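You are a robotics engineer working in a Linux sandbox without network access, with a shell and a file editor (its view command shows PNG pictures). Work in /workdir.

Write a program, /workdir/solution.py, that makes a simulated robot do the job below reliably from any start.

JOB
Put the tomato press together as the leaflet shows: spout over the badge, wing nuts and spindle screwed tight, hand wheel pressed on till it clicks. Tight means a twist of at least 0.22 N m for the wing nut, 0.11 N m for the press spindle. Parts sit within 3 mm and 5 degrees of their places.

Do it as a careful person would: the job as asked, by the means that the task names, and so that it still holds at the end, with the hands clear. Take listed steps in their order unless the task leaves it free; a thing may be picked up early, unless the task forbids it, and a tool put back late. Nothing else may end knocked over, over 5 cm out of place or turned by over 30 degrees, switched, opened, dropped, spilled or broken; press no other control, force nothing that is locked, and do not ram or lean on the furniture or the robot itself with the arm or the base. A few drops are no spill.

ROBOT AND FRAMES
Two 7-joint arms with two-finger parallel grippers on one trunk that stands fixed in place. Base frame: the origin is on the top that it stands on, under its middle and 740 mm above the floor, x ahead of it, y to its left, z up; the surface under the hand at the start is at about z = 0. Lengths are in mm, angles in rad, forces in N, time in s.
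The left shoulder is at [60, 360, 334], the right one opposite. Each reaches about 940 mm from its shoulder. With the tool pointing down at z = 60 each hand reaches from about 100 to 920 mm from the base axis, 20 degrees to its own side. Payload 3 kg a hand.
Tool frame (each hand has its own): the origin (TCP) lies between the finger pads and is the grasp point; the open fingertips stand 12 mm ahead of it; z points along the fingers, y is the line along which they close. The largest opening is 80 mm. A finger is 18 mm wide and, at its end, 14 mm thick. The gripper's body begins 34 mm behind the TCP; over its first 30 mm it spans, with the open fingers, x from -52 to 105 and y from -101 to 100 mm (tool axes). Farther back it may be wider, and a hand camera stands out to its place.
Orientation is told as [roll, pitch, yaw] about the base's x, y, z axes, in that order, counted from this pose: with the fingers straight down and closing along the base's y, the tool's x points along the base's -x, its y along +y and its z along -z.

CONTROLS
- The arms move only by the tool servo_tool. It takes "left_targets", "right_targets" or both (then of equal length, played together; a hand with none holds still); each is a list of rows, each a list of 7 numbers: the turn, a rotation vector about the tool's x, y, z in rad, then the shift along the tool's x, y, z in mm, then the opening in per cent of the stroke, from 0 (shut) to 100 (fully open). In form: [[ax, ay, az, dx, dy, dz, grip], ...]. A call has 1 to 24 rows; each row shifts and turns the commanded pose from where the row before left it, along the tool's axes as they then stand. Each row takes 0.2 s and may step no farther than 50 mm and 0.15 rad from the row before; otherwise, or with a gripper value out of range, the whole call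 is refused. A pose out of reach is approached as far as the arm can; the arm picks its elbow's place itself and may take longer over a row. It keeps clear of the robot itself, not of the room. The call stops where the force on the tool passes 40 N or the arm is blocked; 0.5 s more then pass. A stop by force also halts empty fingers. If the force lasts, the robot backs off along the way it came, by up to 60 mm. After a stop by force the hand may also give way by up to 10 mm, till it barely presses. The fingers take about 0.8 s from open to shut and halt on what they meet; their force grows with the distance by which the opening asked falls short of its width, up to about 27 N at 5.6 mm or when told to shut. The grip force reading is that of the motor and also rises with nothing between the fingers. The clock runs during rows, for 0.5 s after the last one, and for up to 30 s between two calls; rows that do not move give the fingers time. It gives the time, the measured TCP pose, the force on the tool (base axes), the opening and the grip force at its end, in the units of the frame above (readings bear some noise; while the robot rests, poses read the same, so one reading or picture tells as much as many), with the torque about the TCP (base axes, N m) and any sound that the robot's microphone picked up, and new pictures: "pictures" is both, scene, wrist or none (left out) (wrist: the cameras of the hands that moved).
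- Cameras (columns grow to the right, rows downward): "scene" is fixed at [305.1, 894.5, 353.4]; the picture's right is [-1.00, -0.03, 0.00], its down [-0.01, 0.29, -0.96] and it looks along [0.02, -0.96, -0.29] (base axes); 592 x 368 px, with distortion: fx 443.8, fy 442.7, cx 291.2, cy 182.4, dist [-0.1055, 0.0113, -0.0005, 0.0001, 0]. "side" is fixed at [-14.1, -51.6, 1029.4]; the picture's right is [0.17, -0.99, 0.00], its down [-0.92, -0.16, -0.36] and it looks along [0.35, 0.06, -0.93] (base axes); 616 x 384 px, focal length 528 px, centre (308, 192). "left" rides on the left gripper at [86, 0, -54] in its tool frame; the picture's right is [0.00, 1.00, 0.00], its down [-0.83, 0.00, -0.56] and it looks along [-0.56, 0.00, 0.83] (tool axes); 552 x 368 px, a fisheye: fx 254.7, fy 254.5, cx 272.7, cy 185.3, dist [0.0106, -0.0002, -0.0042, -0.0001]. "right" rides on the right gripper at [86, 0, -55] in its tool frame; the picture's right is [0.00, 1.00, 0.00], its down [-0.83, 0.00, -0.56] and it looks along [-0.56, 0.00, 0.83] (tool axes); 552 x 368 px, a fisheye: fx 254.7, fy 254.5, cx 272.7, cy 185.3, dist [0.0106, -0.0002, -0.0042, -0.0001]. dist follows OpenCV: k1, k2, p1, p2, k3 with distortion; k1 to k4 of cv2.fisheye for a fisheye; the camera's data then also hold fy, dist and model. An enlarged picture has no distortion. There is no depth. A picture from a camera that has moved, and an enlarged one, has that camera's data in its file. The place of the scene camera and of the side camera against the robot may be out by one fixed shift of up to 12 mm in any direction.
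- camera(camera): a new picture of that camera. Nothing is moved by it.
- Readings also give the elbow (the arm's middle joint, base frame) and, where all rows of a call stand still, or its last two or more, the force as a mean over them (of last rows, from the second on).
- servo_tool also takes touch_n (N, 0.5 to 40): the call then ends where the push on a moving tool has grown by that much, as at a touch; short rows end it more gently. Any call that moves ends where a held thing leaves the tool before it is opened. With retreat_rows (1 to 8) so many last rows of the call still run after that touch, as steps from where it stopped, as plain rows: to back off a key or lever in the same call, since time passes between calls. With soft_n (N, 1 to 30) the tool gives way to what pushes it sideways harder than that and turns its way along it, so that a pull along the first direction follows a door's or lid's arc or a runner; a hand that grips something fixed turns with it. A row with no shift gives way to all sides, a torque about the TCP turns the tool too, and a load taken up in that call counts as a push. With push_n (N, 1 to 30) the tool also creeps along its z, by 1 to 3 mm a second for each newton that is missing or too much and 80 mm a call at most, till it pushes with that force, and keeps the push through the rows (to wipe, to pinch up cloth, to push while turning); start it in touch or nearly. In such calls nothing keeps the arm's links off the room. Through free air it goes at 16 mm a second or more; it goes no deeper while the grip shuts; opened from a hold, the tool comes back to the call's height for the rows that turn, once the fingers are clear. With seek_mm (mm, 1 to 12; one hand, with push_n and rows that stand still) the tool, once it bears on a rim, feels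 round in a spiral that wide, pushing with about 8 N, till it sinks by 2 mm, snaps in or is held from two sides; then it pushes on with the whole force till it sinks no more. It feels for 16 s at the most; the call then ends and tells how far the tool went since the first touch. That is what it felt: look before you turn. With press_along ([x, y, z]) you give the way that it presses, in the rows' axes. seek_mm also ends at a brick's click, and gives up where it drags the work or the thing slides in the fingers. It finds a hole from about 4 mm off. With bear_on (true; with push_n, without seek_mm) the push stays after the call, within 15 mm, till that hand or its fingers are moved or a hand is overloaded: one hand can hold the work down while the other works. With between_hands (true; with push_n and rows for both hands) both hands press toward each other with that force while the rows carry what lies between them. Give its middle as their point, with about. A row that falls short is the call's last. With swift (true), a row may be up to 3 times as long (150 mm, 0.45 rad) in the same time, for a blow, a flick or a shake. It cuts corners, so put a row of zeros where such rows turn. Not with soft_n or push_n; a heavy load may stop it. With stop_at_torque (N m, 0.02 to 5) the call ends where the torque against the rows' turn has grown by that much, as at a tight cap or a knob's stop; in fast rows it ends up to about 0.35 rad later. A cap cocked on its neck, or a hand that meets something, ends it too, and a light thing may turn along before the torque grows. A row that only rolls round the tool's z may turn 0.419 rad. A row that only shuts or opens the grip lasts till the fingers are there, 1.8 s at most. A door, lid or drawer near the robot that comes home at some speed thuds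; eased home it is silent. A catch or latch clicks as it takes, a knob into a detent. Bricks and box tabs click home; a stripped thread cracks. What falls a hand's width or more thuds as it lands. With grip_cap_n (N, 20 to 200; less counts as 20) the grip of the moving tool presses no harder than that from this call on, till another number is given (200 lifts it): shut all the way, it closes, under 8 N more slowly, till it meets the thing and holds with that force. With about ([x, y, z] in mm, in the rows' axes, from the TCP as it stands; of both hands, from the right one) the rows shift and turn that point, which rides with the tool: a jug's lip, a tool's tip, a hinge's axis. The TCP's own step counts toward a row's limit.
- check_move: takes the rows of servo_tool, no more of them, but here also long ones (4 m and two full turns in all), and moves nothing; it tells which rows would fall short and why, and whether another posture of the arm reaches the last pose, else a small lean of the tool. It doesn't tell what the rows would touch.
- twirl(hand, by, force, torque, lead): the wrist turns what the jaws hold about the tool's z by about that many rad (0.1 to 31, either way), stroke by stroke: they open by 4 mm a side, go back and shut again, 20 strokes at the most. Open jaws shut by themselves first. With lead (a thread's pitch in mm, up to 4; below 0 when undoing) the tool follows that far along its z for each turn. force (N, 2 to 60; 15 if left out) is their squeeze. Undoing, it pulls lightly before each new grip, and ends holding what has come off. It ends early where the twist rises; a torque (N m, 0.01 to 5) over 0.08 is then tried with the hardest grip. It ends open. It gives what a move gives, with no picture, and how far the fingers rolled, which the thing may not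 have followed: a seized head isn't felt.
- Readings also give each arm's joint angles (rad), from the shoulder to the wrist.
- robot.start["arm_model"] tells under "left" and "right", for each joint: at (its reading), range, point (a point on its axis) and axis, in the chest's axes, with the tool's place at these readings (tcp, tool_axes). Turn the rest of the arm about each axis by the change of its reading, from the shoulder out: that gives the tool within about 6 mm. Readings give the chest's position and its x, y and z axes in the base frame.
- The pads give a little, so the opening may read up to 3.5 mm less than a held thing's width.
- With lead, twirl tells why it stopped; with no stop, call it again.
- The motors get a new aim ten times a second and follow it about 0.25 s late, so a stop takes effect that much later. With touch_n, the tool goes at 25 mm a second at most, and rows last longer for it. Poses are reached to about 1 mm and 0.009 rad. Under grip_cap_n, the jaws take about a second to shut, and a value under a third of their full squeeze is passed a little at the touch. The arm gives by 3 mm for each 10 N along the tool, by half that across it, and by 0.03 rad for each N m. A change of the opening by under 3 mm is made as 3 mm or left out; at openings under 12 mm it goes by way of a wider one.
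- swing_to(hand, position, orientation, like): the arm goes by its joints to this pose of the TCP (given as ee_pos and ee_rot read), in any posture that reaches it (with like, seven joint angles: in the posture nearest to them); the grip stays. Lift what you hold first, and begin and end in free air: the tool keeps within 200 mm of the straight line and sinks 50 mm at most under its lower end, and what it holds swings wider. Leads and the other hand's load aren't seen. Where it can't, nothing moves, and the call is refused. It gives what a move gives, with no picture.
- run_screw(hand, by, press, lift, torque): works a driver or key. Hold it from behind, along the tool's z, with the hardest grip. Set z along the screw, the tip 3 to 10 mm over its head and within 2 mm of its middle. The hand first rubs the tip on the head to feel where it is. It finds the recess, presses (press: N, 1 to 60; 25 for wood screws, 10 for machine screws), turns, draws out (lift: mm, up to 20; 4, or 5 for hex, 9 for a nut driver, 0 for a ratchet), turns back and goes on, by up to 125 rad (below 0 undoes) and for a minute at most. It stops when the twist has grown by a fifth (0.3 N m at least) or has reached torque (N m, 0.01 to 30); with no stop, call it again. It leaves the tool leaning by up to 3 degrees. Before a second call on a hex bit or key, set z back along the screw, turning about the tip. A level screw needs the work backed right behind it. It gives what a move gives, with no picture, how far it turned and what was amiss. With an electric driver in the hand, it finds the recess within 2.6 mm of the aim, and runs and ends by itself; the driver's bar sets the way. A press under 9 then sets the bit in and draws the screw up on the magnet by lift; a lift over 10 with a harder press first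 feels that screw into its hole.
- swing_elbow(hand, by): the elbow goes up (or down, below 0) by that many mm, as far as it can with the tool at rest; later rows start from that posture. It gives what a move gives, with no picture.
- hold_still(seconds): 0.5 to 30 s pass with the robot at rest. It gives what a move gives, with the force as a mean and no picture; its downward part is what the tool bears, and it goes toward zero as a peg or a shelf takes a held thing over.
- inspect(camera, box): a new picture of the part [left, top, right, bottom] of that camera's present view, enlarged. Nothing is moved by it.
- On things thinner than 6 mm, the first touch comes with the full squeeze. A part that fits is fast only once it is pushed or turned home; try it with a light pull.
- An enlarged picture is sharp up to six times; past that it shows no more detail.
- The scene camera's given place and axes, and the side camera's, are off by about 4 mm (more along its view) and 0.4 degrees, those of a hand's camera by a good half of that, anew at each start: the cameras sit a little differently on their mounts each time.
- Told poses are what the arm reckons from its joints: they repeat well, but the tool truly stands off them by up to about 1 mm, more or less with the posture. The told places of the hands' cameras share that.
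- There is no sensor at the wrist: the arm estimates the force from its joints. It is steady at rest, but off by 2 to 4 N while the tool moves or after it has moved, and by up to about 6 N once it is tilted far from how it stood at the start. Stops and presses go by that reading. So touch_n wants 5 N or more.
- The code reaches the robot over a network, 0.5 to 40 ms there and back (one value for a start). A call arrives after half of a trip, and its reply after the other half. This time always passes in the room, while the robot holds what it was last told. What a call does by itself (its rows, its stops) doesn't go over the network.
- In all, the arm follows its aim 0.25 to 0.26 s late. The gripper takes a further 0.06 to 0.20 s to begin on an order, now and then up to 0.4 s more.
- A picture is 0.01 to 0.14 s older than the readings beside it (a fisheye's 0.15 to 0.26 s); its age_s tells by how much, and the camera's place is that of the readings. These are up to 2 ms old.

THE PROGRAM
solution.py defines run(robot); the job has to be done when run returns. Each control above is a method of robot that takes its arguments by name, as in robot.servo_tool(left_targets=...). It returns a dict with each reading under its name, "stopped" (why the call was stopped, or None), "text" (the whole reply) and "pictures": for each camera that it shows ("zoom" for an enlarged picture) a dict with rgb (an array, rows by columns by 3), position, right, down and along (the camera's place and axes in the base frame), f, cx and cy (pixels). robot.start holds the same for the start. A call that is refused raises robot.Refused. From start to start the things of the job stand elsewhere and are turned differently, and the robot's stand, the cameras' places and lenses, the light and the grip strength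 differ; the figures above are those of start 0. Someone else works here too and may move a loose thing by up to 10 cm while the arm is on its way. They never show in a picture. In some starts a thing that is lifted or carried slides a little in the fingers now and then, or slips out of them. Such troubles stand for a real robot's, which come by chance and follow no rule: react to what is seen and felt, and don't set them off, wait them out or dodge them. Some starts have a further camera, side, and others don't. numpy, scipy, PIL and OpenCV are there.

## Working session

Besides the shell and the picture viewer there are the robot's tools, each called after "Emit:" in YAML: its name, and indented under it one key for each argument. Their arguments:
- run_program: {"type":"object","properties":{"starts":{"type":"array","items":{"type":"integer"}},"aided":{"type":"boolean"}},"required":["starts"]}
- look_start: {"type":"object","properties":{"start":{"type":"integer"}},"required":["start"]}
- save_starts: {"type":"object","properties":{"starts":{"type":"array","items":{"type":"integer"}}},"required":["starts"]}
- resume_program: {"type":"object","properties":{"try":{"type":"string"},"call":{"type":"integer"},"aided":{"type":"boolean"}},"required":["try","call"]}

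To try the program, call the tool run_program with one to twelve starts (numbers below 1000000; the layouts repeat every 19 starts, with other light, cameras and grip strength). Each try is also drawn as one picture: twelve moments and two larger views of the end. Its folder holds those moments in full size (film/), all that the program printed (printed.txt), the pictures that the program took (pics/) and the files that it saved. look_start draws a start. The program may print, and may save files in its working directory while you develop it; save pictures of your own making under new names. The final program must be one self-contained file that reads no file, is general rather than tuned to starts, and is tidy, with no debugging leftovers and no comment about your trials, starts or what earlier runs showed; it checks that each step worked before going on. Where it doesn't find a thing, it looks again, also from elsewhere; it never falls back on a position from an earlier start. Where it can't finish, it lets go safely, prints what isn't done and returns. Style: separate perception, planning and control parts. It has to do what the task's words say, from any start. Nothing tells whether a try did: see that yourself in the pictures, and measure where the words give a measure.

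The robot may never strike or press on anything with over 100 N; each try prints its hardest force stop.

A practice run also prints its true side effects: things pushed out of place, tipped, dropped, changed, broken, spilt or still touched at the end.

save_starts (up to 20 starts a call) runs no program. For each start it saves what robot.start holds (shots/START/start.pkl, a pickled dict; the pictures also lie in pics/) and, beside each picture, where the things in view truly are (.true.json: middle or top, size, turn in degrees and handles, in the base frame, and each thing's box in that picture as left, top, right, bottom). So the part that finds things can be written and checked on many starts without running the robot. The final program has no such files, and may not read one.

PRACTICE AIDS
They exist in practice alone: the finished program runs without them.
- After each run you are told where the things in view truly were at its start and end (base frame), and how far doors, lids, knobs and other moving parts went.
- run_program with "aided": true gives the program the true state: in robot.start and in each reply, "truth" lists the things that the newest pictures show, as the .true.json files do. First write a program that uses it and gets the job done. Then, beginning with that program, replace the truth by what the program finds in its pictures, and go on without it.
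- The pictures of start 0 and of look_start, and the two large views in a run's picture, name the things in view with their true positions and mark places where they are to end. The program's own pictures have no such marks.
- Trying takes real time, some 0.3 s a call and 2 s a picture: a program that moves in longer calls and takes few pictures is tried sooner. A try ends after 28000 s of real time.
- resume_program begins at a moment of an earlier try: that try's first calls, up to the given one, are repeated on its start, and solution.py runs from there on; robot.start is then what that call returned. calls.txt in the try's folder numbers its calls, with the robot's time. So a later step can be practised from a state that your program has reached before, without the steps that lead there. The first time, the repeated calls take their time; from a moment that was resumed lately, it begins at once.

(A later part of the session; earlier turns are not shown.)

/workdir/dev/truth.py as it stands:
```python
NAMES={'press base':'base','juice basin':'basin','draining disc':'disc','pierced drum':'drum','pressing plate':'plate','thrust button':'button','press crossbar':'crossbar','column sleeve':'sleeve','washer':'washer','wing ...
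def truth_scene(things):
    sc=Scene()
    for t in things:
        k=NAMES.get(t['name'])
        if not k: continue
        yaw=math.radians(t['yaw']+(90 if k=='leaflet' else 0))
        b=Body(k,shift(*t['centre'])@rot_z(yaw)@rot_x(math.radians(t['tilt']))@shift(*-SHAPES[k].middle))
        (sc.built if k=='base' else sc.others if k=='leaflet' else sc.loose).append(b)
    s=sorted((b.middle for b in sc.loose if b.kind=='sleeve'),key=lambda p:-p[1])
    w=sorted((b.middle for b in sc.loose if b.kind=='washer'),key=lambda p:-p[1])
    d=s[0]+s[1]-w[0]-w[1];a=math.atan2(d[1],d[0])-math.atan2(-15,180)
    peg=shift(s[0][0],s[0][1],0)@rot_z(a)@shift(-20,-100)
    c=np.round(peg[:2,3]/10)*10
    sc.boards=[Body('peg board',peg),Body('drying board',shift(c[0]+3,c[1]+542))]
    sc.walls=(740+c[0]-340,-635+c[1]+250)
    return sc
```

```bash
cd /workdir && cat src/e_zgrasps.py
```

```text
# ======================================================================================
# Planning II: grips, and the moves that bring a part to its place
# ======================================================================================

PAD_MIDDLE = 3.4


class Grasp(NamedTuple):
    pose: np.ndarray     # of the tool, in the part's frame
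    width: float
    cost: float = 0.0

    @property
    def straight(self):
        """Whether the hand is in line with the part."""
        return self.pose[2, 2] < -0.997 and np.linalg.norm(self.pose[:2, 3]) < 4.0


def pinches(point, width, leans, spins=(0.0,), depths=(PAD_MIDDLE, 6.0, 8.0), cost=0.0):
    """Grips across a point of a part. The depth is how far ahead of the TCP that point lies."""
    return [Grasp(shift(*point) @ rot_z(spin) @ rot_y(lean) @ TOOL_DOWN @ shift(z=-depth), width,
                  cost + 0.6 * abs(lean) + 0.25 * (depth - depths[0]))
            for lean in np.radians(leans) for spin in spins for depth in depths]


def corner_pinches(point, width, leans, cost):
    """Grips across a point just above the ground, with the corners of the leaning fingertips."""
    return [Grasp(shift(*point) @ shift(1.5 / math.tan(2 * lean), 0, -0.7) @ rot_y(lean) @ TOOL_DOWN
                  @ shift(math.copysign(9.0, lean), 0, -FINGER_TIP), width, cost + 0.6 * abs(lean))
            for lean in np.radians(leans)]


def chord_pinches(radius, height, width, leans, cost):
    """Grips with the edges of the pads, across a chord of something round that is wider than the fingers open."""
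    chord = shift(math.sqrt(radius ** 2 - width ** 2 / 4), 0, height)
    return [Grasp(chord @ rot_y(lean) @ TOOL_DOWN @ shift(8.5, 0, -8.0) @ rot_z(spin), width, cost)
            for lean in np.radians(leans) for spin in (0, math.pi)]


SLIGHT_LEANS = (0, -15, 15, -30, 30, 45)
ALL_LEANS = (0, *[sign * lean for lean in (15, 30, 40, 50, 62, 75, 90, 110, 130) for sign in (1, -1)])
QUARTER = math.pi / 2
GRASPS = {
    "basin": pinches((0, 0, 9), 10, (0, -15, 15), np.radians(range(30, 151, 20)), (8.5,))
    + pinches((0, 0, 9), 10, (0,), np.radians(range(-180, 1, 30)), (8.5,), cost=2.5),
    "disc": pinches((0, 0, 18), 23.6, SLIGHT_LEANS) + chord_pinches(43.5, 6.0, 74, (150,), 6.0),
    "drum": pinches((0, 46.3, 57), 3.2, (0, -15, 15, 30), (0.0, math.pi), (PAD_MIDDLE,)),
    "plate": pinches((0, 0, 46), 23.6, SLIGHT_LEANS + (-45, 60, -60, 75, 90), depths=(PAD_MIDDLE,)),
    "button": pinches((0, 0, 8), 24, ALL_LEANS, depths=(6.0, 8.0)),
    "sleeve": pinches((0, 0, 104), 20, (0,), depths=(PAD_MIDDLE,))
    + pinches((0, 0, 97), 20, ALL_LEANS[1:15], depths=(PAD_MIDDLE, 6.0), cost=0.5),
    "crossbar": pinches((0, 0, 9), 32, SLIGHT_LEANS[:5], depths=(5.0, 7.0))
    + pinches((28, 0, 9), 32, SLIGHT_LEANS[:5], (0.0, math.pi), (5.0, 7.0), cost=2.0)
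    + pinches((0, 0, 21), 27.8, (0,), (QUARTER,), (9.9,), cost=4.0),
    "washer": pinches((0, 0, 1.5), 22, (0, -15, 15), depths=(8.0, 9.5))
    + pinches((0, 0, 1.5), 22, (0,), depths=(11.3,), cost=3.0)
    + corner_pinches((0, 0, 1.5), 22, (-18, 18, -30, 30, -42, 42, -55, 55), 4.0),
    "nut": pinches((0, 0, 15), 41.5, ALL_LEANS + (150, -150, 180), (QUARTER,), (PAD_MIDDLE, 6.0, 8.0, 9.2))
    + [Grasp(shift(z=7) @ rot_x(QUARTER) @ g.pose, 14.5, g.cost)
       for g in pinches((0, 0, 0), 14.5, (0,), (0.0, math.pi), (6.0,), cost=3.0)],
    "spindle": pinches((0, 0, 46), 23.6, ALL_LEANS)
    + pinches((0, 0, 22), 12.5, (-90, 90), depths=(PAD_MIDDLE,), cost=3.0),
    "wheel": pinches((0, 0, 20), 56, SLIGHT_LEANS + (-45,), depths=(PAD_MIDDLE, 6.0)),
}
# With the fingers on both sides of its hub, a wing nut is turned by its wings as with a spanner.
WING_FORK = pinches((0, 0, 12.6), 18.5, (0,), depths=(PAD_MIDDLE,))
FORK_LAG = 0.65    # how far the wings then trail behind the hand
# How far a part may lean on the edge of its underside, and still fall back upright when it is let go.
SAFE_LEANS = {"basin": (0.8, 1.15), "disc": (1.2,), "drum": (0.5,), "plate": (0.7,), "crossbar": (0.6,), "nut": (0.22, 0.44)}


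def pad_contacts(points, spots):
    """Where the pads meet a part's points (tool axes) if the TCP is at each of the spots (x, z):
    the y of both pads, how far inside its pad the worse contact lies, and how skew the two contacts are."""
    x, z = points[:, 0] - spots[:, :1], points[:, 2] - spots[:, 1:]
    inside = np.minimum(8.8 - np.abs(x), np.minimum(11.2 - z, z + 5.3))
    swept, recess = (np.abs(x) < 10.5) & (z < 13), np.maximum(0, -0.5 * (z + 6))
    ends, margins, spans = [], [], []
    for side in (-1, 1):
        reach = np.where(swept, side * points[:, 1] - recess, -1e3)
        touching = reach > reach.max(1, keepdims=True) - 0.3
        ends.append(side * reach.max(1))
        margins.append(np.where(touching & swept, inside, -9).max(1))
        spans.append([[np.where(touching, sign * v, -1e3).max(1) for v in (x, z)] for sign in (-1, 1)])
    apart = np.maximum(0, -np.minimum(np.add(spans[0][0], spans[1][1]), np.add(spans[0][1], spans[1][0])))
    return *ends, np.minimum(*margins), np.hypot(*apart) / np.maximum(ends[1] - ends[0], 1.0)


def closing_frames(body, swerves):
    """Frames whose y axes are the lines worth closing along: the part's own axes, and those made level."""
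    frames = []
    for (x, y, z), swerve in itertools.product(body.pose[:3, :3].T, swerves):
        if abs(z) < 0.6:
            across = shift(*body.middle[:2]) @ rot_z(math.atan2(y, x) - QUARTER + swerve)
            frames += [across @ rot_x(roll) for roll in spaced(0.0, math.asin(z), 0.12)[:3] if roll == 0 or abs(roll) > 0.04]
    return frames


def improvised_grasps(body, space, swerves, pitches):
    """Grips on a part as it happens to lie, for which the hand has room."""
    reach, grasps = body.shape.reach, []
    points = body.surface(1.2 if reach < 30 else 2.5).astype(np.float32)
    tips = finger_points(0.02, 3.0)
    tips = tips[tips[:, 2] > FINGER_TIP - 1]
    for ground, pitch in itertools.product(closing_frames(body, swerves), np.radians(pitches)):
        frame, across = ground @ rot_y(pitch) @ TOOL_DOWN, min(reach / 2, 40.0)
        levels = apply(inverse(ground), points)[:, 2]
        levels = spaced(max(levels.min() + 9, levels.max() - 22), max(levels.max() + 6, levels.min() + 18), 0.7)
        spots = apply(inverse(frame) @ ground, [(u + 5 * math.sin(pitch), 0, level)
                                                for u in np.linspace(-across, across, 11) for level in levels])
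        local = apply(inverse(frame), points).astype(np.float32)
        first, second, margin, skew = pad_contacts(local, spots[:, ::2].astype(np.float32))
        spots[:, 1], widths = (first + second) / 2, second - first
        off_middle = np.linalg.norm((apply(frame, spots + (0, 0, PAD_MIDDLE)) - body.middle)[:, :2], axis=1)
        costs = 1.0 + 0.6 * abs(pitch) + 0.9 * np.maximum(0, 4.5 - margin) + 6 * skew + 0.06 * off_middle
        valid = np.flatnonzero((margin > 1.0) & (skew < 0.3) & (widths > 2.5) & (widths < FULL_GAP - 8))
        for play in (-0.5, 3.5):
            spread = np.sign(tips[:, 1:2]) * (0, 1, 0) * (widths[valid, None, None] / 2 + play)
            ends = apply(frame, spots[valid, None] + tips + spread)
            valid = valid[(ends[..., 2] > space.heights.height(ends, 1.5) + 0.8).all(1)]
        valid = valid[np.argsort(costs[valid])]
        for spin in (0, math.pi):
            tools = np.tile(frame @ rot_z(spin), (len(valid), 1, 1))
            tools[:, :3, 3] = apply(frame, spots[valid])
            fitting = ((spots[valid[k]], k) for k in np.flatnonzero(space.body_free(tools, 1.5)))
            grasps += [Grasp(inverse(body.pose) @ tools[k], widths[valid[k]], costs[valid[k]])
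                       for _, k in itertools.islice(spread_out(fitting, 3.0), 2)]
    return grasps


class Place(NamedTuple):
    """Somewhere for a part to be: all the poses that will do."""

    poses: list
    entry: float = 0.0
    drop: float = 0.0
    support: Body = None
    straight: bool = False     # whether the hand must be in line with the part
    cost: float = 0.0
    foot: np.ndarray = None    # where the part comes to stand, if it is set down leaning

    def at_rest(self, pose):
        return pose if self.foot is None else placed(upright(pose), self.foot)


class Hold(NamedTuple):
    """A hand on a part."""

    part: np.ndarray
    grasp: Grasp
    opening: float
    rise: float
    cost: float
    joints: np.ndarray = None
    hover: np.ndarray = None

    @property
    def tool(self):
        return moved(self.part @ self.grasp.pose, self.rise * UP)


class Move(NamedTuple):
    side: str
    pick: Hold
    put: Hold
    place: Place

    @property
    def cost(self):
        return self.pick.cost + self.put.cost + self.pick.grasp.cost + self.place.cost


def hand_points(gap, load=None, grasp=None):
    """Points on the hand, and on a shape that it holds, in the tool's frame."""
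    points = [HAND.surface(12.0), finger_points(gap, 8.0)]
    if load is not None:
        points.append(apply(inverse(grasp), load.surface(9.0)))
    return np.concatenate(points)


def clears_part(shape, hold):
    """Whether the open hand can come straight down to its hold without touching the part."""
    points = np.concatenate([finger_points(hold.opening, 3.0), PALM])
    lifted = apply(hold.grasp.pose, points) + np.array([-1.2, 2, 5, 9, 14, 22, 34])[:, None, None] * hold.part[2, :3]
    return not shape.contains(lifted, -1.5).any()


class MovePlanner:
    """Finds the first of the moves that take one part to its goal."""

    def __init__(self, body, spaces, grasps=None):
        self.body, self.spaces, self.grasps = body, spaces, grasps or GRASPS[body.kind]
        self.start = self._place_at(body.pose)
        self._fitting, self._reached = {}, {}

    def improvise(self, pose, thorough=False):
        """Also consider the grips that suit the part only as it lies at this pose."""
        if thorough or tilt_of(pose) > 0.05:
            options = ((0.0, -0.14, 0.14, -0.27, 0.27), range(-55, 56, 5)) if thorough else ((0.0,), range(-45, 46, 15))
            known = np.array([grasp.pose for grasp in self.grasps])
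            self.grasps = self.grasps + [
                grasp for grasp in improvised_grasps(Body(self.body.kind, pose), self.spaces["left"], *options)
                if np.abs((known - grasp.pose) * (20, 20, 20, 1)).max((1, 2)).min() > 0.5]

    def start_in_hand(self, side, grasp):
        """Plan from the part being held already."""
        self.start, self.grasps = Place([]), self.grasps + [grasp]
        hold, key = Hold(self.body.pose, grasp, grasp.width, 0.0, 0.0), (id(self.start), len(self.grasps) - 1)
        self._fitting[key] = self.start, [hold]
        self._reached.update({(s, *key): hold if s == side else None for s in SIDES})

    def _fitting_holds(self, place, index):
        """The holds with one grasp for which the hand has room."""
        key = id(place), index
        if key not in self._fitting:
            grasp, space, holds = self.grasps[index], self.spaces["left"], {}
            tools = np.reshape(place.poses, (-1, 4, 4)) @ grasp.pose
            for rise, play in itertools.product(sorted({0.0, place.drop / 2, place.drop}), (6.0, 3.5)):
                opening = min(max(grasp.width + 2 * play, 13.0), FULL_GAP)
                todo = np.array([k for k, tool in enumerate(tools) if k not in holds and tool[2, 2] < 0.2], int)
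                poses = shift(z=rise) @ tools[todo]
                fits = space.hand_free(poses, opening, 1.5)
                fits[fits] = space.fingers_free(poses[fits], grasp.width - 1, 0.0)
                roomy = space.hand_free(poses[fits], opening, 4.5)
                for k, easy in zip(todo[fits], roomy):
                    cost = 0.2 * rise + 0.2 * (6 - play) + (0.0 if easy else 1.0) + 0.5 * (1 + tools[k, 2, 2])
                    cost += 4.0 * abs(tools[k, 2, 1])
                    holds[k] = Hold(place.poses[k], grasp, opening, rise, cost)
            self._fitting[key] = place, sorted(holds.values(), key=lambda hold: hold.cost)
        return self._fitting[key][1]

    def _best_hold(self, side, place, index):
        key = side, id(place), index
        if key not in self._reached:
            space, holds = self.spaces[side], self._fitting_holds(place, index)
            ranked = space.ranked_postures([h.tool for h in holds], [h.cost for h in holds], wrist_room=place.straight)
            checked = (self._with_hover(space, holds[k]._replace(joints=joints, cost=cost), place)
                       for k, joints, cost in itertools.islice(ranked, 10))
            self._reached[key] = next((hold for hold in checked if hold), None)
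        return self._reached[key]

    def _with_hover(self, space, hold, place):
        for opening in (hold.opening, hold.opening + 10):
            hold = hold._replace(opening=min(opening, FULL_GAP))
            if clears_part(self.body.shape, hold) and space.hand_free([hold.tool], hold.opening, 1.5)[0]:
                points = hand_points(hold.opening, self.body.shape, hold.grasp.pose)
                hover = space.rise_clear(hold.joints, points, max(place.entry + 20, 45))
                return None if hover is None else hold._replace(hover=hover)
        return None

    def carry(self, start, end):
        """The cheapest single move between two places, or None."""
        bounds = []
        for index, grasp in enumerate(self.grasps):
            if (grasp.straight or not end.straight) and self._fitting_holds(start, index) \
                    and self._fitting_holds(end, index):
                least = sum(self._fitting_holds(place, index)[0].cost for place in (start, end))
                bounds.append((least + grasp.cost + end.cost, index))
        best = None
        for bound, index in sorted(bounds):
            if best and best.cost < bound + 1.5:
                break
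            for side in self.spaces:
                pick = self._best_hold(side, start, index)
                put = pick and self._best_hold(side, end, index)
                if put and (not best or Move(side, pick, put, end).cost < best.cost):
                    best = Move(side, pick, put, end)
        return best

    def _place_at(self, pose):
        return Place(look_alikes(self.body.kind, pose))

    def _by_way_of(self, start, stands, goal):
        best = None
        for stand in stands:
            if best and best.cost < stand.cost + 6:
                break
            move = self.carry(start, stand)
            if move and (not best or move.cost < best.cost) and self.carry(self._place_at(stand.at_rest(move.put.part)), goal):
                best = move
        return best

    def first_move(self, goal, stands, spots):
        """Straight to the goal; else to a stand where the part is gripped anew; else to an open spot."""
        move = self.carry(self.start, goal) or self._by_way_of(self.start, stands(), goal)
        if move:
            return move
        for spot in spots():
            move = self.carry(self.start, spot)
            if move:
                self.improvise(move.put.part)
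                there = self._place_at(move.put.part)
                if self.carry(there, goal) or self._by_way_of(there, stands(), goal):
                    return move
        return None

    def any_move(self, places):
        return next(filter(None, (self.carry(self.start, place) for place in places)), None)

    def hold_from_above(self):
        """The side, and its hold, with which to turn or press the part where it is; or None."""
        place = Place(look_alikes(self.body.kind, self.body.upright_pose), straight=True)
        index = next(k for k, grasp in enumerate(self.grasps) if grasp.straight)
        holds = [(side, self._best_hold(side, place, index)) for side in self.spaces]
        return min((found for found in holds if found[1]), key=lambda found: found[1].cost, default=None)


def plan_move(body, goal, scene, spaces, holder=None):
    """The next move that takes a part toward its goal or, without a goal, to an open spot; or None.
    holder: the side and the grasp, if it is held already."""
    planner, heights = MovePlanner(body, spaces), spaces["left"].heights
    stands = functools.lru_cache(None)(lambda: stands_for(body, scene, heights))
    spots = functools.lru_cache(None)(lambda: open_spots(body, scene, heights))

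    def search():
        return planner.first_move(goal, stands, spots) if goal else planner.any_move(spots())

    if holder:
        planner.start_in_hand(*holder)
        hanging = TOOL_DOWN @ inverse(holder[1].pose)
        return search() or planner.any_move(spots()) or planner.any_move(spots_for(body, scene, heights, [hanging], 24.0))
    planner.improvise(body.pose)
    move = search() if body.moves < 4 else None
    if move or not body.examined and goal:
        return move
    planner.improvise(body.pose, thorough=True)
    return search()


def all_yaws(pose):
    return [shift(*pose[:3, 3]) @ rot_z(a) @ placed(pose, (0, 0, 0)) for a in circle_of(24)]


def seat_of(fit, scene):
    return upright(scene.part(fit.mate).pose) @ shift(*fit.seat)


def goal_of(fit, scene):
    """Where a part is to be brought; screwing or pressing it home comes after that."""
    pose = moved(seat_of(fit, scene), fit.stand_off * UP)
    support = scene.part(fit.guide or fit.mate)
    if fit.guide:
        pose = placed(pose, [*support.pose[:2, 3], pose[2, 3]])
    poses = look_alikes(fit.kind, pose) if fit.kind in ("basin", "crossbar") else all_yaws(shift(*pose[:3, 3]))
    return Place(poses, fit.entry - fit.stand_off, fit.drop, support, straight=fit.stand_off > 0)


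def height_over_seat(body, fit, scene):
    """How far a part is above its seat, if it is in line with it and turned the right way; else infinity.
    A part that fits closely cannot be out of line once it has gone down."""
    offset = inverse(seat_of(fit, scene)) @ body.upright_pose
    height = offset[2, 3]
    aside, tilt = fit.play + 0.4 * min(body.moves, 4) if fit.play else 6.0, 0.075
    if fit.stand_off:
        aside, tilt = (3.5, 0.15) if height > fit.stand_off - 2 else (9.0, 0.25)
    turned = fit.kind == "basin" and abs(yaw_of(offset)) > 0.07
    if turned or np.linalg.norm(offset[:2, 3]) > aside or tilt_of(body.pose) > tilt or height < -3.0:
        return math.inf
    return height


def ground_points(scene, near):
    """Points on the boards and on the table, clear of the press: the nearest first, but those by the robot late."""
    across = [board.pose[1, 3] for board in scene.boards] or [0.0]
    points = grid_over([(170, min(across) - 90), (530, max(across) + 90)], 45.0)
    points = points[~scene.built[0].covers(points, -SHUT_IN - 15)]
    cramped = sum(np.maximum(0, 270 - np.linalg.norm(np.abs(points[:, :2]) - by, axis=1)) for by in (SHOULDER, MAST))
    points = points[np.argsort(np.linalg.norm(points - near, axis=1) + 3 * cramped)]
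    return points + scene.ground(points + BOARD_TOP * UP)[:, None] * UP


def has_room(shape, pose, scene, heights, margin):
    """Whether a part at this pose has level, empty ground under and around it."""
    points = apply(pose, shape.surface(9.0))
    level = points[:, 2].min()
    return heights.height(points, margin).max() < level + 2 and \
        scene.ground(points * (1, 1, 0) + BOARD_TOP * UP, 8.0).min() > level - 3


def spread_out(places, apart):
    """Those of the (point, anything) pairs that are not close to an earlier one."""
    kept = []
    for point, value in places:
        if all(np.linalg.norm(point - other) > apart for other in kept):
            kept.append(point)
            yield point, value


def leaning_poses(body, lean):
    """The ways in which a part can lean on the edge of its underside, in the frame in which it then comes to stand."""
    edge = shift(y=-body.shape.high[1])
    tip = edge @ rot_x(lean) @ inverse(edge)
    if body.kind == "nut":
        return [rot_z(roll) @ tip @ rot_z(-roll) for roll in (0.0, -NUT_ROLL, NUT_ROLL)]
    spins = {"basin": (math.pi,), "crossbar": (0.0,), "drum": (QUARTER, -QUARTER, 0.0)}.get(body.kind, (QUARTER, -QUARTER))
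    return [rot_z(-spin) @ tip @ rot_z(spin) for spin in spins]


def stands_for(body, scene, heights):
    """Where a part may be stood upright, to be gripped anew from above, or set down so that it rights itself."""
    if body.kind in ("spindle", "sleeve"):
        tubes = [board for board in scene.boards if (body.kind, board.kind) == ("spindle", "peg board")]
        return [Place(all_yaws(shift(*apply(board.pose @ TUBE, (0, 0, 10)))), 32.0, 6.0, board) for board in tubes]
    options = ((point, [pose for pose in all_yaws(shift(*point)) if has_room(body.shape, pose, scene, heights, 14.0)])
               for point in ground_points(scene, body.middle))
    stands, leans = [], SAFE_LEANS.get(body.kind, ()) if tilt_of(body.pose) > 0.3 or body.kind == "nut" else ()
    for point, poses in spread_out((option for option in options if option[1]), 80.0):
        groups = [[pose] for pose in poses[::2]] if body.kind == "basin" else [poses]
        for group, lean in itertools.product(groups, (0.0, *leans)):
            tips = leaning_poses(body, lean) if lean else [np.eye(4)]
            cost = 3.0 + np.linalg.norm(point - body.middle) / 300 + lean
            stands.append(Place([pose @ tip for pose in group for tip in tips], cost=cost, foot=point))
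    return stands


def spots_for(body, scene, heights, lies, drop):
    """Where a part may be laid down in one of these ways, with room around it."""
    def poses_at(point):
        for lie, yaw in itertools.product(lies, circle_of(4)):
            pose = rot_z(yaw - yaw_of(lie @ rot_y(-QUARTER))) @ lie
            pose = moved(pose, point - apply(pose, body.shape.middle))
            pose = moved(pose, (point[2] - apply(pose, body.shape.surface(3.0))[:, 2].min()) * UP)
            if has_room(body.shape, pose, scene, heights, 27.0):
                yield pose

    options = ((point, list(poses_at(point))) for point in ground_points(scene, (360, 0.7 * body.middle[1], 0)))
    spread = spread_out((option for option in options if option[1]), 80.0)
    return [Place(look_alikes(body.kind, pose, 4) if LOOKS[body.kind].round else [pose], drop=drop)
            for _, poses in itertools.islice(spread, 7) for pose in poses]


def open_spots(body, scene, heights):
    """Where a part may be laid down: on its side if it can be stood up from there, or else as it lies now."""
    lies, drop = [], 6.0
    if body.kind == "nut":
        lies = [rot_x(QUARTER) @ rot_z(roll) for roll in (-NUT_ROLL, NUT_ROLL)]
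    elif body.kind == "button" and body.pose[2, 2] < -0.5:
        lies = [rot_x(QUARTER)]
    elif body.kind == "wheel" and body.pose[2, 2] < 0.1:
        lies, drop = [rot_x(math.radians(80 if body.pose[2, 2] < -0.5 else 43))], 14.0
    return spots_for(body, scene, heights, lies, drop) + spots_for(body, scene, heights, [body.pose], 6.0)
```

```bash
cd /workdir && cat dev/dry.py dev/st.py dev/mk.py dev/r1.py dev/l.sh; nproc; free -g
```

```text
"""dry.py layouts... [j=seed]: plans and travels the whole job on the kinematic fake, perception left out"""
import os;os.environ['OMP_NUM_THREADS']=os.environ['OPENBLAS_NUM_THREADS']='1'
exec(open('/workdir/dev/st.py').read());exec(open('/workdir/dev/truth.py').read())
def save_state(*a): pass
def dry(name,seed=0):
    R=np.random.default_rng(seed);T0=time.process_time();out=[]
    if '/' in name: r,rig=rig_of(name);sc=rig.scene
    else:
        r=Fake(int(name));sc=truth_scene(r.start['truth']);rig=Rig(r,sc)
        for b in sc.built: b.pose=placed(upright(b.pose),[*b.pose[:2,3],0])
        for b in sc.loose:
            if seed and b.kind not in('sleeve','washer'):
                m=b.middle;b.pose=shift(*(m+[*R.normal(0,2,2),0]))@rot_z(R.normal(0,.06))@shift(*-m)@b.pose
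            sc.set_down(b)
    A=Assembler(r);A.scene,A.rig=sc,rig;A.observer=O=Observer(rig);A.handler=H=Handler(rig,O)
    def examine(arm,body): body.examined=True
    def survey(w): out.append('SURVEY')
    O.examine=examine;O.survey=survey
    def carry(body,move):
        arm=rig.take_turn(move.side)
        if not arm.load:
            arm.set_opening(move.pick.opening);rig.travel(arm,move.pick.hover);body.examined=True
            arm.set_opening(move.pick.grasp.width);arm.take(body,inverse(move.pick.grasp.pose))
        rig.travel(arm,move.put.hover);sc.relocate(body,move.place.at_rest(move.put.part))
        out.append('%s:%s%d'%(body.kind[:4],move.side[0],lean(move.pick.grasp))+('' if move.place.support in sc.built else '>')+('!%.0f'%move.cost if move.cost>9 else ''))
        return arm
    def let_go(arm,hold): arm.load=None;arm.set_opening(hold.opening)
    def drive_home(arm,body,fit,hold,height):
        fast=body.snug or not fit.thread;body.snug=True;arm.load=None
        body.pose=placed(body.upright_pose@rot_z(R.uniform(0,3)),seat_of(fit,sc)[:3,3]);return A.check(arm,body,fit) if fast else None
    def approach(arm,body,hold,keep_upright=False):
        arm.set_opening(hold.opening);rig.travel(arm,hold.hover);return hold.tool
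    A.carry=carry;H.let_go=let_go;H.centre=lambda a:None;A.drive_home=drive_home;H.approach=approach;H.reach=lambda *a:None;H.close_on=lambda *a:True
    import builtins
    globals()['print']=lambda *a,**k:out.append('['+' '.join(map(str,a))+']')
    try: A.assemble();A.retire();res='ok'
    except Trouble as t: res='FAIL '+str(t)
    del globals()['print']
    print(name,seed,res,'%.0fs'%(time.process_time()-T0),' '.join(o for o in out if '>' in o or '!' in o or '[' in o or 'SUR' in o),flush=True)
if __name__=='__main__':
    seeds=[int(a[2:]) for a in sys.argv[1:] if a[:2]=='j='] or [0]
    for s in seeds:
        for a in sys.argv[1:]:
            if a[:2]!='j=': dry(a,s)
exec(open('/workdir/dev/vis.py').read());exec(open('/workdir/dev/log.py').read());exec(open('/workdir/dev/fake.py').read())
def note(*a): pass
def show(*a): pass
def rig_of(state):
    if state.startswith('found/'):
        n=int(state[6:]);B,walls=pickle.load(open(f'/workdir/dev/found{n}.pkl','rb'));sc=Scene();sc.walls=walls
        for k,p in B:
            b=Body(k,p);(sc.built if k=='base' else sc.others if k=='leaflet' else sc.boards if 'board' in k else sc.loose).append(b)
        for b in sc.boards+sc.built: b.pose[2,3]=0
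        for b in sc.loose: sc.set_down(b)
        r=Fake(n%19);rig=Rig(r,sc)
        for s,a in rig.arms.items(): r.q[s]=parking_for(a.model,rig.scene).copy()
        for a in rig.arms.values(): a.read(r.rep())
        return r,rig
    f=glob.glob('/workdir/runs/'+state)[0];n=int(f.split('start')[1].split('/')[0])%19
    r=Fake(n);rig=Rig(r,Scene());load_state(rig,pickle.load(open(f,'rb')))
    for s,a in rig.arms.items(): r.q[s]=parking_for(a.model,rig.scene).copy()
    for a in rig.arms.values(): a.read(r.rep())
    return r,rig
def put_arm(r,rig,side,q,gap=35):
    r.q[side]=np.array(q,float);r.gap[side]=gap;rig.arms[side].opening=gap;rig.arms[side].read(r.rep());return rig.arms[side]
def lean(g): return int(round(np.degrees(np.arccos(np.clip(-g.pose[2,2],-1,1)))))
import os,json
def survey_views(run,lo=19,hi=56):
    """the near survey views of a run between two call numbers"""
    d=glob.glob('/workdir/runs/'+run+'*')[0];S=pickle.load(open(sorted(glob.glob(d+'/state_*'))[0],'rb'))
    mv=[l.replace('[',' ').replace(']',' ').split() for l in open(d+'/moves.txt')];mv=[m for m in mv if m[2] in 'lr']
    Z=sorted(glob.glob(d+'/pics/*_zoom.json'),key=lambda f:int(os.path.basename(f).split('_')[0]));views=[]
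    for f in Z:
        c=json.load(open(f));n=int(os.path.basename(f).split('_')[0])
        if not lo+3<=n<=hi*1.35: continue
        pose=camera_pose(c);best=None
        for m in mv:
            if lo<=int(m[0])<=hi and m[1]=='swing':
                v=[float(x) for x in m[4:10]];T=pose_from_reading(v[:3],v[3:]);e=np.linalg.norm((T@CAMERA_MOUNT)[:3,3]-pose[:3,3])
                if e<6: best=(m[2],T)
        if best is None: continue
        a=S['arms']['left' if best[0]=='l' else 'right']
        v=View(cv2.imread(f[:-4]+'png')[:,:,::-1].copy(),pose@a['mount_error'],c['f'],(c['cx']-.5,c['cy']-.5),[(FINGER,best[1]@fr) for fr in finger_frames(80)]);v.wood=a['wood'];v.name=n;views.append(v)
    return views
"""mk.py state.pkl extra.py: solution.py that resumes from a saved state"""
import sys,glob,base64,pickle
src=''.join(open(f).read() for f in sorted(glob.glob('src/*.py'))+['dev/log.py'])
raw=open(sys.argv[1],'rb').read()
src+='\nimport base64\nSTATE=_pk.loads(base64.b64decode(%r))\n'%base64.b64encode(raw).decode()
src+='''def resumed(robot):
    robot=Counted(robot,STATE['calls']).fill();sc=Scene();rig=Rig(robot,sc);load_state(rig,STATE);ob=Observer(rig)
    return robot,sc,rig,ob,Handler(rig,ob)
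'''
open('solution.py','w').write(src+''.join(open(f).read() for f in sys.argv[2:]))
compile(open('solution.py').read(),'s','exec');print('call',pickle.loads(raw)['calls'])
def run(robot):
    robot=Counted(robot,STATE['calls']).fill();A=Assembler(robot);load_state(A.rig,STATE);A.astray=STATE['extra']
    for b in A.scene.built: b.snug=b.kind=='nut'
    tell(robot,['nut','spindle','wheel','washer'])
    A.assemble();A.retire();tell(robot)
#!/bin/bash
# l.sh run [from call] : compact log
cat /workdir/runs/$1*/log.txt | sed 's/np.float64//g;s/array//g;s/  */ /g;s/\[ /[/g;s/stopped in row \([0-9]*\) ([a-z]* hand): the force on the tool changed /touch\1/' | awk -v f=${2:-0} -F'[][]' '$2>=f' | grep -vE "^\[[0-9]+\] (survey|edge|leaflet|drying board|peg board|mount) " | cut -c1-${W:-170}
2
               total        used        free      shared  buff/cache   available
Mem:               3           0           3           0           0           3
Swap:              0           0           0
```

```bash
cd /workdir && ls runs/043_start99/*.pkl runs/043_start111/*.pkl runs/043_start106/*.pkl; (timeout 250 python3 dev/dry.py '043_start99/state_0422*' 3 7 > /tmp/d1.txt 2>&1 &) ; timeout 250 python3 dev/dry.py '043_start99/state_0291*' 11 14 ; sleep 5; cat /tmp/d1.txt
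```

```text
runs/043_start106/d001_72_basin.pkl
runs/043_start106/d003_79_basin.pkl
runs/043_start106/d004_94_base.pkl
runs/043_start106/d006_96_basin.pkl
runs/043_start106/d007_121_basin.pkl
runs/043_start106/d009_133_disc.pkl
runs/043_start106/d011_141_disc.pkl
runs/043_start106/d012_146_disc.pkl
runs/043_start106/d013_165_disc.pkl
runs/043_start106/d015_172_disc.pkl
runs/043_start106/d016_186_basin.pkl
runs/043_start106/d018_188_disc.pkl
runs/043_start106/d019_208_disc.pkl
runs/043_start106/d021_224_drum.pkl
runs/043_start106/d023_231_drum.pkl
runs/043_start106/d024_243_disc.pkl
runs/043_start106/d026_245_drum.pkl
runs/043_start106/d027_263_drum.pkl
runs/043_start106/d029_273_plate.pkl
runs/043_start106/d031_281_plate.pkl
runs/043_start106/d032_292_drum.pkl
runs/043_start106/d034_294_plate.pkl
runs/043_start106/d035_317_plate.pkl
runs/043_start106/d037_335_button.pkl
runs/043_start106/d039_343_button.pkl
runs/043_start106/d040_353_plate.pkl
runs/043_start106/d042_355_button.pkl
runs/043_start106/d043_372_button.pkl
runs/043_start106/d045_385_sleeve.pkl
runs/043_start106/d047_392_sleeve.pkl
runs/043_start106/d048_404_base.pkl
runs/043_start106/d050_406_sleeve.pkl
runs/043_start106/d051_416_base.pkl
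runs/043_start106/d053_418_sleeve.pkl
runs/043_start106/d054_436_sleeve.pkl
runs/043_start106/d056_452_sleeve.pkl
runs/043_start106/d058_459_sleeve.pkl
runs/043_start106/d059_469_base.pkl
runs/043_start106/d061_471_sleeve.pkl
runs/043_start106/d062_491_sleeve.pkl
runs/043_start106/d064_504_crossbar.pkl
runs/043_start106/d066_513_crossbar.pkl
runs/043_start106/d067_525_base.pkl
runs/043_start106/d071_527_crossbar.pkl
runs/043_start106/d072_547_crossbar.pkl
runs/043_start106/d074_557_washer.pkl
runs/043_start106/d076_564_washer.pkl
runs/043_start106/d077_573_base.pkl
runs/043_start106/d079_575_washer.pkl
runs/043_start106/d080_591_washer.pkl
runs/043_start106/d082_608_washer.pkl
runs/043_start106/d084_615_washer.pkl
runs/043_start106/d085_623_base.pkl
runs/043_start106/d087_625_washer.pkl
runs/043_start106/d088_639_washer.pkl
runs/043_start106/d090_653_nut.pkl
runs/043_start106/d092_670_nut.pkl
runs/043_start106/d094_689_nut.pkl
runs/043_start106/d096_699_nut.pkl
runs/043_start106/d098_706_nut.pkl
runs/043_start106/d099_711_nut.pkl
runs/043_start106/d100_734_nut.pkl
runs/043_start106/d102_742_nut.pkl
runs/043_start106/d103_747_nut.pkl
runs/043_start106/d104_766_nut.pkl
runs/043_start106/d106_773_nut.pkl
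runs/043_start106/d107_779_nut.pkl
runs/043_start106/d108_802_nut.pkl
runs/043_start106/d110_809_nut.pkl
runs/043_start106/d111_818_base.pkl
runs/043_start106/d113_820_nut.pkl
runs/043_start106/d114_847_nut.pkl
runs/043_start106/d116_856_nut.pkl
runs/043_start106/d118_895_nut.pkl
runs/043_start106/d120_907_nut.pkl
runs/043_start106/d122_916_nut.pkl
runs/043_start106/d123_1018_nut.pkl
runs/043_start106/d125_1036_nut.pkl
runs/043_start106/d127_1043_nut.pkl
runs/043_start106/d128_1047_nut.pkl
runs/043_start106/d129_1074_nut.pkl
runs/043_start106/d131_1092_nut.pkl
runs/043_start106/d133_1103_nut.pkl
runs/043_start106/d135_1112_nut.pkl
runs/043_start106/d136_1117_nut.pkl
runs/043_start106/d137_1140_nut.pkl
runs/043_start106/d139_1159_nut.pkl
runs/043_start106/d141_1172_nut.pkl
runs/043_start106/d143_1179_nut.pkl
runs/043_start106/d144_1184_nut.pkl
runs/043_start106/d145_1208_nut.pkl
runs/043_start106/d147_1217_nut.pkl
runs/043_start106/d148_1222_nut.pkl
runs/043_start106/d149_1247_nut.pkl
runs/043_start106/d151_1254_nut.pkl
runs/043_start106/d152_1262_base.pkl
runs/043_start106/d154_1264_nut.pkl
runs/043_start106/d155_1289_nut.pkl
runs/043_start106/d157_1305_nut.pkl
runs/043_start106/d159_1348_nut.pkl
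runs/043_start106/d161_1359_spindle.pkl
runs/043_start106/d163_1366_spindle.pkl
runs/043_start106/d164_1378_peg board.pkl
runs/043_start106/d166_1380_spindle.pkl
runs/043_start106/d167_1398_spindle.pkl
runs/043_start106/d169_1408_spindle.pkl
runs/043_start106/d170_1417_crossbar.pkl
runs/043_start106/d172_1419_spindle.pkl
runs/043_start106/d173_1445_spindle.pkl
runs/043_start106/d175_1453_spindle.pkl
runs/043_start106/d177_1473_spindle.pkl
runs/043_start106/d179_1482_wheel.pkl
runs/043_start106/d181_1490_wheel.pkl
runs/043_start106/d182_1540_wheel.pkl
runs/043_start106/d184_1550_wheel.pkl
runs/043_start106/d185_1555_wheel.pkl
runs/043_start106/d186_1596_wheel.pkl
runs/043_start106/d187_1622_wheel.pkl
runs/043_start106/d189_1687_wheel.pkl
runs/043_start106/d191_1881_wheel.pkl
runs/043_start106/state_0056_basin.pkl
runs/043_start106/state_0121_disc.pkl
runs/043_start106/state_0208_drum.pkl
runs/043_start106/state_0263_plate.pkl
runs/043_start106/state_0317_button.pkl
runs/043_start106/state_0372_sleeve.pkl
runs/043_start106/state_0436_sleeve.pkl
runs/043_start106/state_0491_crossbar.pkl
runs/043_start106/state_0547_washer.pkl
runs/043_start106/state_0591_washer.pkl
runs/043_start106/state_0639_nut.pkl
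runs/043_start106/state_0895_nut.pkl
runs/043_start106/state_1008_surveyed.pkl
runs/043_start106/state_1348_spindle.pkl
runs/043_start106/state_1473_wheel.pkl
runs/043_start106/state_1524_surveyed.pkl
runs/043_start106/state_1587_surveyed.pkl
runs/043_start106/state_1676_surveyed.pkl
runs/043_start106/state_1822_surveyed.pkl
runs/043_start106/state_1871_surveyed.pkl
runs/043_start106/sv_1008.pkl
runs/043_start106/sv_1676.pkl
runs/043_start106/sv_1762.pkl
runs/043_start106/sv_1871.pkl
runs/043_start106/svs_1008.pkl
runs/043_start106/svs_1676.pkl
runs/043_start106/svs_1762.pkl
runs/043_start106/svs_1871.pkl
runs/043_start111/d001_66_basin.pkl
runs/043_start111/d003_115_basin.pkl
runs/043_start111/d005_122_basin.pkl
runs/043_start111/d006_133_base.pkl
runs/043_start111/d008_135_basin.pkl
runs/043_start111/d009_145_base.pkl
runs/043_start111/d011_147_basin.pkl
runs/043_start111/d012_170_basin.pkl
runs/043_start111/d014_184_disc.pkl
runs/043_start111/d016_191_disc.pkl
runs/043_start111/d017_199_basin.pkl
runs/043_start111/d018_201_disc.pkl
runs/043_start111/d019_224_disc.pkl
runs/043_start111/d021_235_drum.pkl
runs/043_start111/d023_243_drum.pkl
runs/043_start111/d024_254_disc.pkl
runs/043_start111/d026_256_drum.pkl
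runs/043_start111/d027_280_drum.pkl
runs/043_start111/d029_291_plate.pkl
runs/043_start111/d031_298_plate.pkl
runs/043_start111/d032_342_plate.pkl
runs/043_start111/d034_349_plate.pkl
runs/043_start111/d035_360_drum.pkl
runs/043_start111/d037_362_plate.pkl
runs/043_start111/d038_389_plate.pkl
runs/043_start111/d040_401_button.pkl
runs/043_start111/d042_410_button.pkl
runs/043_start111/d044_417_button.pkl
runs/043_start111/d045_426_plate.pkl
runs/043_start111/d047_428_button.pkl
runs/043_start111/d048_441_button.pkl
runs/043_start111/d050_455_sleeve.pkl
runs/043_start111/d052_462_sleeve.pkl
runs/043_start111/d053_473_base.pkl
runs/043_start111/d055_475_sleeve.pkl
runs/043_start111/d056_493_sleeve.pkl
runs/043_start111/d058_504_sleeve.pkl
runs/043_start111/d060_516_sleeve.pkl
runs/043_start111/d061_528_base.pkl
runs/043_start111/d063_530_sleeve.pkl
runs/043_start111/d064_554_sleeve.pkl
runs/043_start111/d066_565_crossbar.pkl
runs/043_start111/d068_572_crossbar.pkl
runs/043_start111/d069_585_base.pkl
runs/043_start111/d073_587_crossbar.pkl
runs/043_start111/d074_605_crossbar.pkl
runs/043_start111/d076_619_washer.pkl
runs/043_start111/d078_626_washer.pkl
runs/043_start111/d079_634_base.pkl
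runs/043_start111/d081_636_washer.pkl
runs/043_start111/d082_654_washer.pkl
runs/043_start111/d084_666_washer.pkl
runs/043_start111/d086_673_washer.pkl
runs/043_start111/d087_681_base.pkl
runs/043_start111/d089_683_washer.pkl
runs/043_start111/d090_699_base.pkl
runs/043_start111/d092_701_washer.pkl
runs/043_start111/d093_705_washer.pkl
runs/043_start111/d094_717_washer.pkl
runs/043_start111/d095_722_washer.pkl
runs/043_start111/d096_727_washer.pkl
runs/043_start111/d097_743_washer.pkl
runs/043_start111/d099_753_washer.pkl
runs/043_start111/d101_762_washer.pkl
runs/043_start111/d102_771_base.pkl
runs/043_start111/d104_773_washer.pkl
runs/043_start111/d105_784_base.pkl
runs/043_start111/d107_786_washer.pkl
runs/043_start111/d108_801_base.pkl
runs/043_start111/d110_803_washer.pkl
runs/043_start111/d111_850_base.pkl
runs/043_start111/d113_852_washer.pkl
runs/043_start111/d114_865_washer.pkl
runs/043_start111/d116_876_nut.pkl
runs/043_start111/d118_893_nut.pkl
runs/043_start111/d120_907_nut.pkl
runs/043_start111/d122_920_nut.pkl
runs/043_start111/d124_928_nut.pkl
runs/043_start111/d125_933_nut.pkl
runs/043_start111/d126_952_nut.pkl
runs/043_start111/d128_972_nut.pkl
runs/043_start111/d130_984_nut.pkl
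runs/043_start111/d131_990_nut.pkl
runs/043_start111/d132_1011_nut.pkl
runs/043_start111/d134_1028_nut.pkl
runs/043_start111/d136_1038_nut.pkl
runs/043_start111/d137_1083_nut.pkl
runs/043_start111/d139_1101_nut.pkl
runs/043_start111/d141_1118_nut.pkl
runs/043_start111/d143_1162_nut.pkl
runs/043_start111/d145_1170_nut.pkl
runs/043_start111/d146_1178_base.pkl
runs/043_start111/d148_1180_nut.pkl
runs/043_start111/d149_1207_nut.pkl
runs/043_start111/d151_1219_nut.pkl
runs/043_start111/d153_1256_nut.pkl
runs/043_start111/d155_1268_nut.pkl
runs/043_start111/d157_1311_nut.pkl
runs/043_start111/d159_1354_nut.pkl
runs/043_start111/d161_1397_nut.pkl
runs/043_start111/state_0056_basin.pkl
runs/043_start111/state_0105_surveyed.pkl
runs/043_start111/state_0170_disc.pkl
runs/043_start111/state_0224_drum.pkl
runs/043_start111/state_0280_plate.pkl
runs/043_start111/state_0330_surveyed.pkl
runs/043_start111/state_0389_button.pkl
runs/043_start111/state_0441_sleeve.pkl
runs/043_start111/state_0493_sleeve.pkl
runs/043_start111/state_0554_crossbar.pkl
runs/043_start111/state_0605_washer.pkl
runs/043_start111/state_0654_washer.pkl
runs/043_start111/state_0839_surveyed.pkl
runs/043_start111/state_0865_nut.pkl
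runs/043_start111/state_1072_surveyed.pkl
runs/043_start111/state_1151_surveyed.pkl
runs/043_start111/state_1256_nut.pkl
runs/043_start111/state_1300_surveyed.pkl
runs/043_start111/state_1343_surveyed.pkl
runs/043_start111/state_1386_surveyed.pkl
runs/043_start99/d001_68_basin.pkl
runs/043_start99/d003_75_basin.pkl
runs/043_start99/d004_86_base.pkl
runs/043_start99/d006_88_basin.pkl
runs/043_start99/d007_110_basin.pkl
runs/043_start99/d009_123_disc.pkl
runs/043_start99/d011_130_disc.pkl
runs/043_start99/d012_135_disc.pkl
runs/043_start99/d013_161_disc.pkl
runs/043_start99/d015_168_disc.pkl
runs/043_start99/d016_301_disc.pkl
runs/043_start99/d018_344_disc.pkl
runs/043_start99/d020_390_disc.pkl
runs/043_start99/d022_434_disc.pkl
runs/043_start99/state_0056_basin.pkl
runs/043_start99/state_0110_disc.pkl
runs/043_start99/state_0291_surveyed.pkl
runs/043_start99/state_0332_surveyed.pkl
runs/043_start99/state_0377_surveyed.pkl
runs/043_start99/state_0422_surveyed.pkl
runs/043_start99/sv_291.pkl
runs/043_start99/svs_291.pkl
043_start99/state_0291* 0 FAIL no way was found to take the disc to its place 50s [At the disc: no way was found to take the disc to its place. Looking again.] SURVEY [At the disc: no way was found to take the disc to its place. Looking again.] SURVEY [At the disc: no way was found to take the disc to its place. Looking again.] SURVEY
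11 0 ok 42s disc:l30> nut:r45> nut:l75> spin:r50> whee:r45>
14 0 ok 124s disc:l30> nut:l90> nut:r60>!9 nut:l121> nut:r90>!11 spin:r62>
043_start99/state_0422* 0 FAIL no way was found to take the disc to its place 70s [At the disc: no way was found to take the disc to its place. Looking again.] SURVEY [At the disc: no way was found to take the disc to its place. Looking again.] SURVEY [At the disc: no way was found to take the disc to its place. Looking again.] SURVEY
3 0 ok 33s nut:r60> nut:r60> spin:l90> spin:r75>
7 0 ok 37s nut:r60> nut:l60> spin:l90> spin:l75>
```

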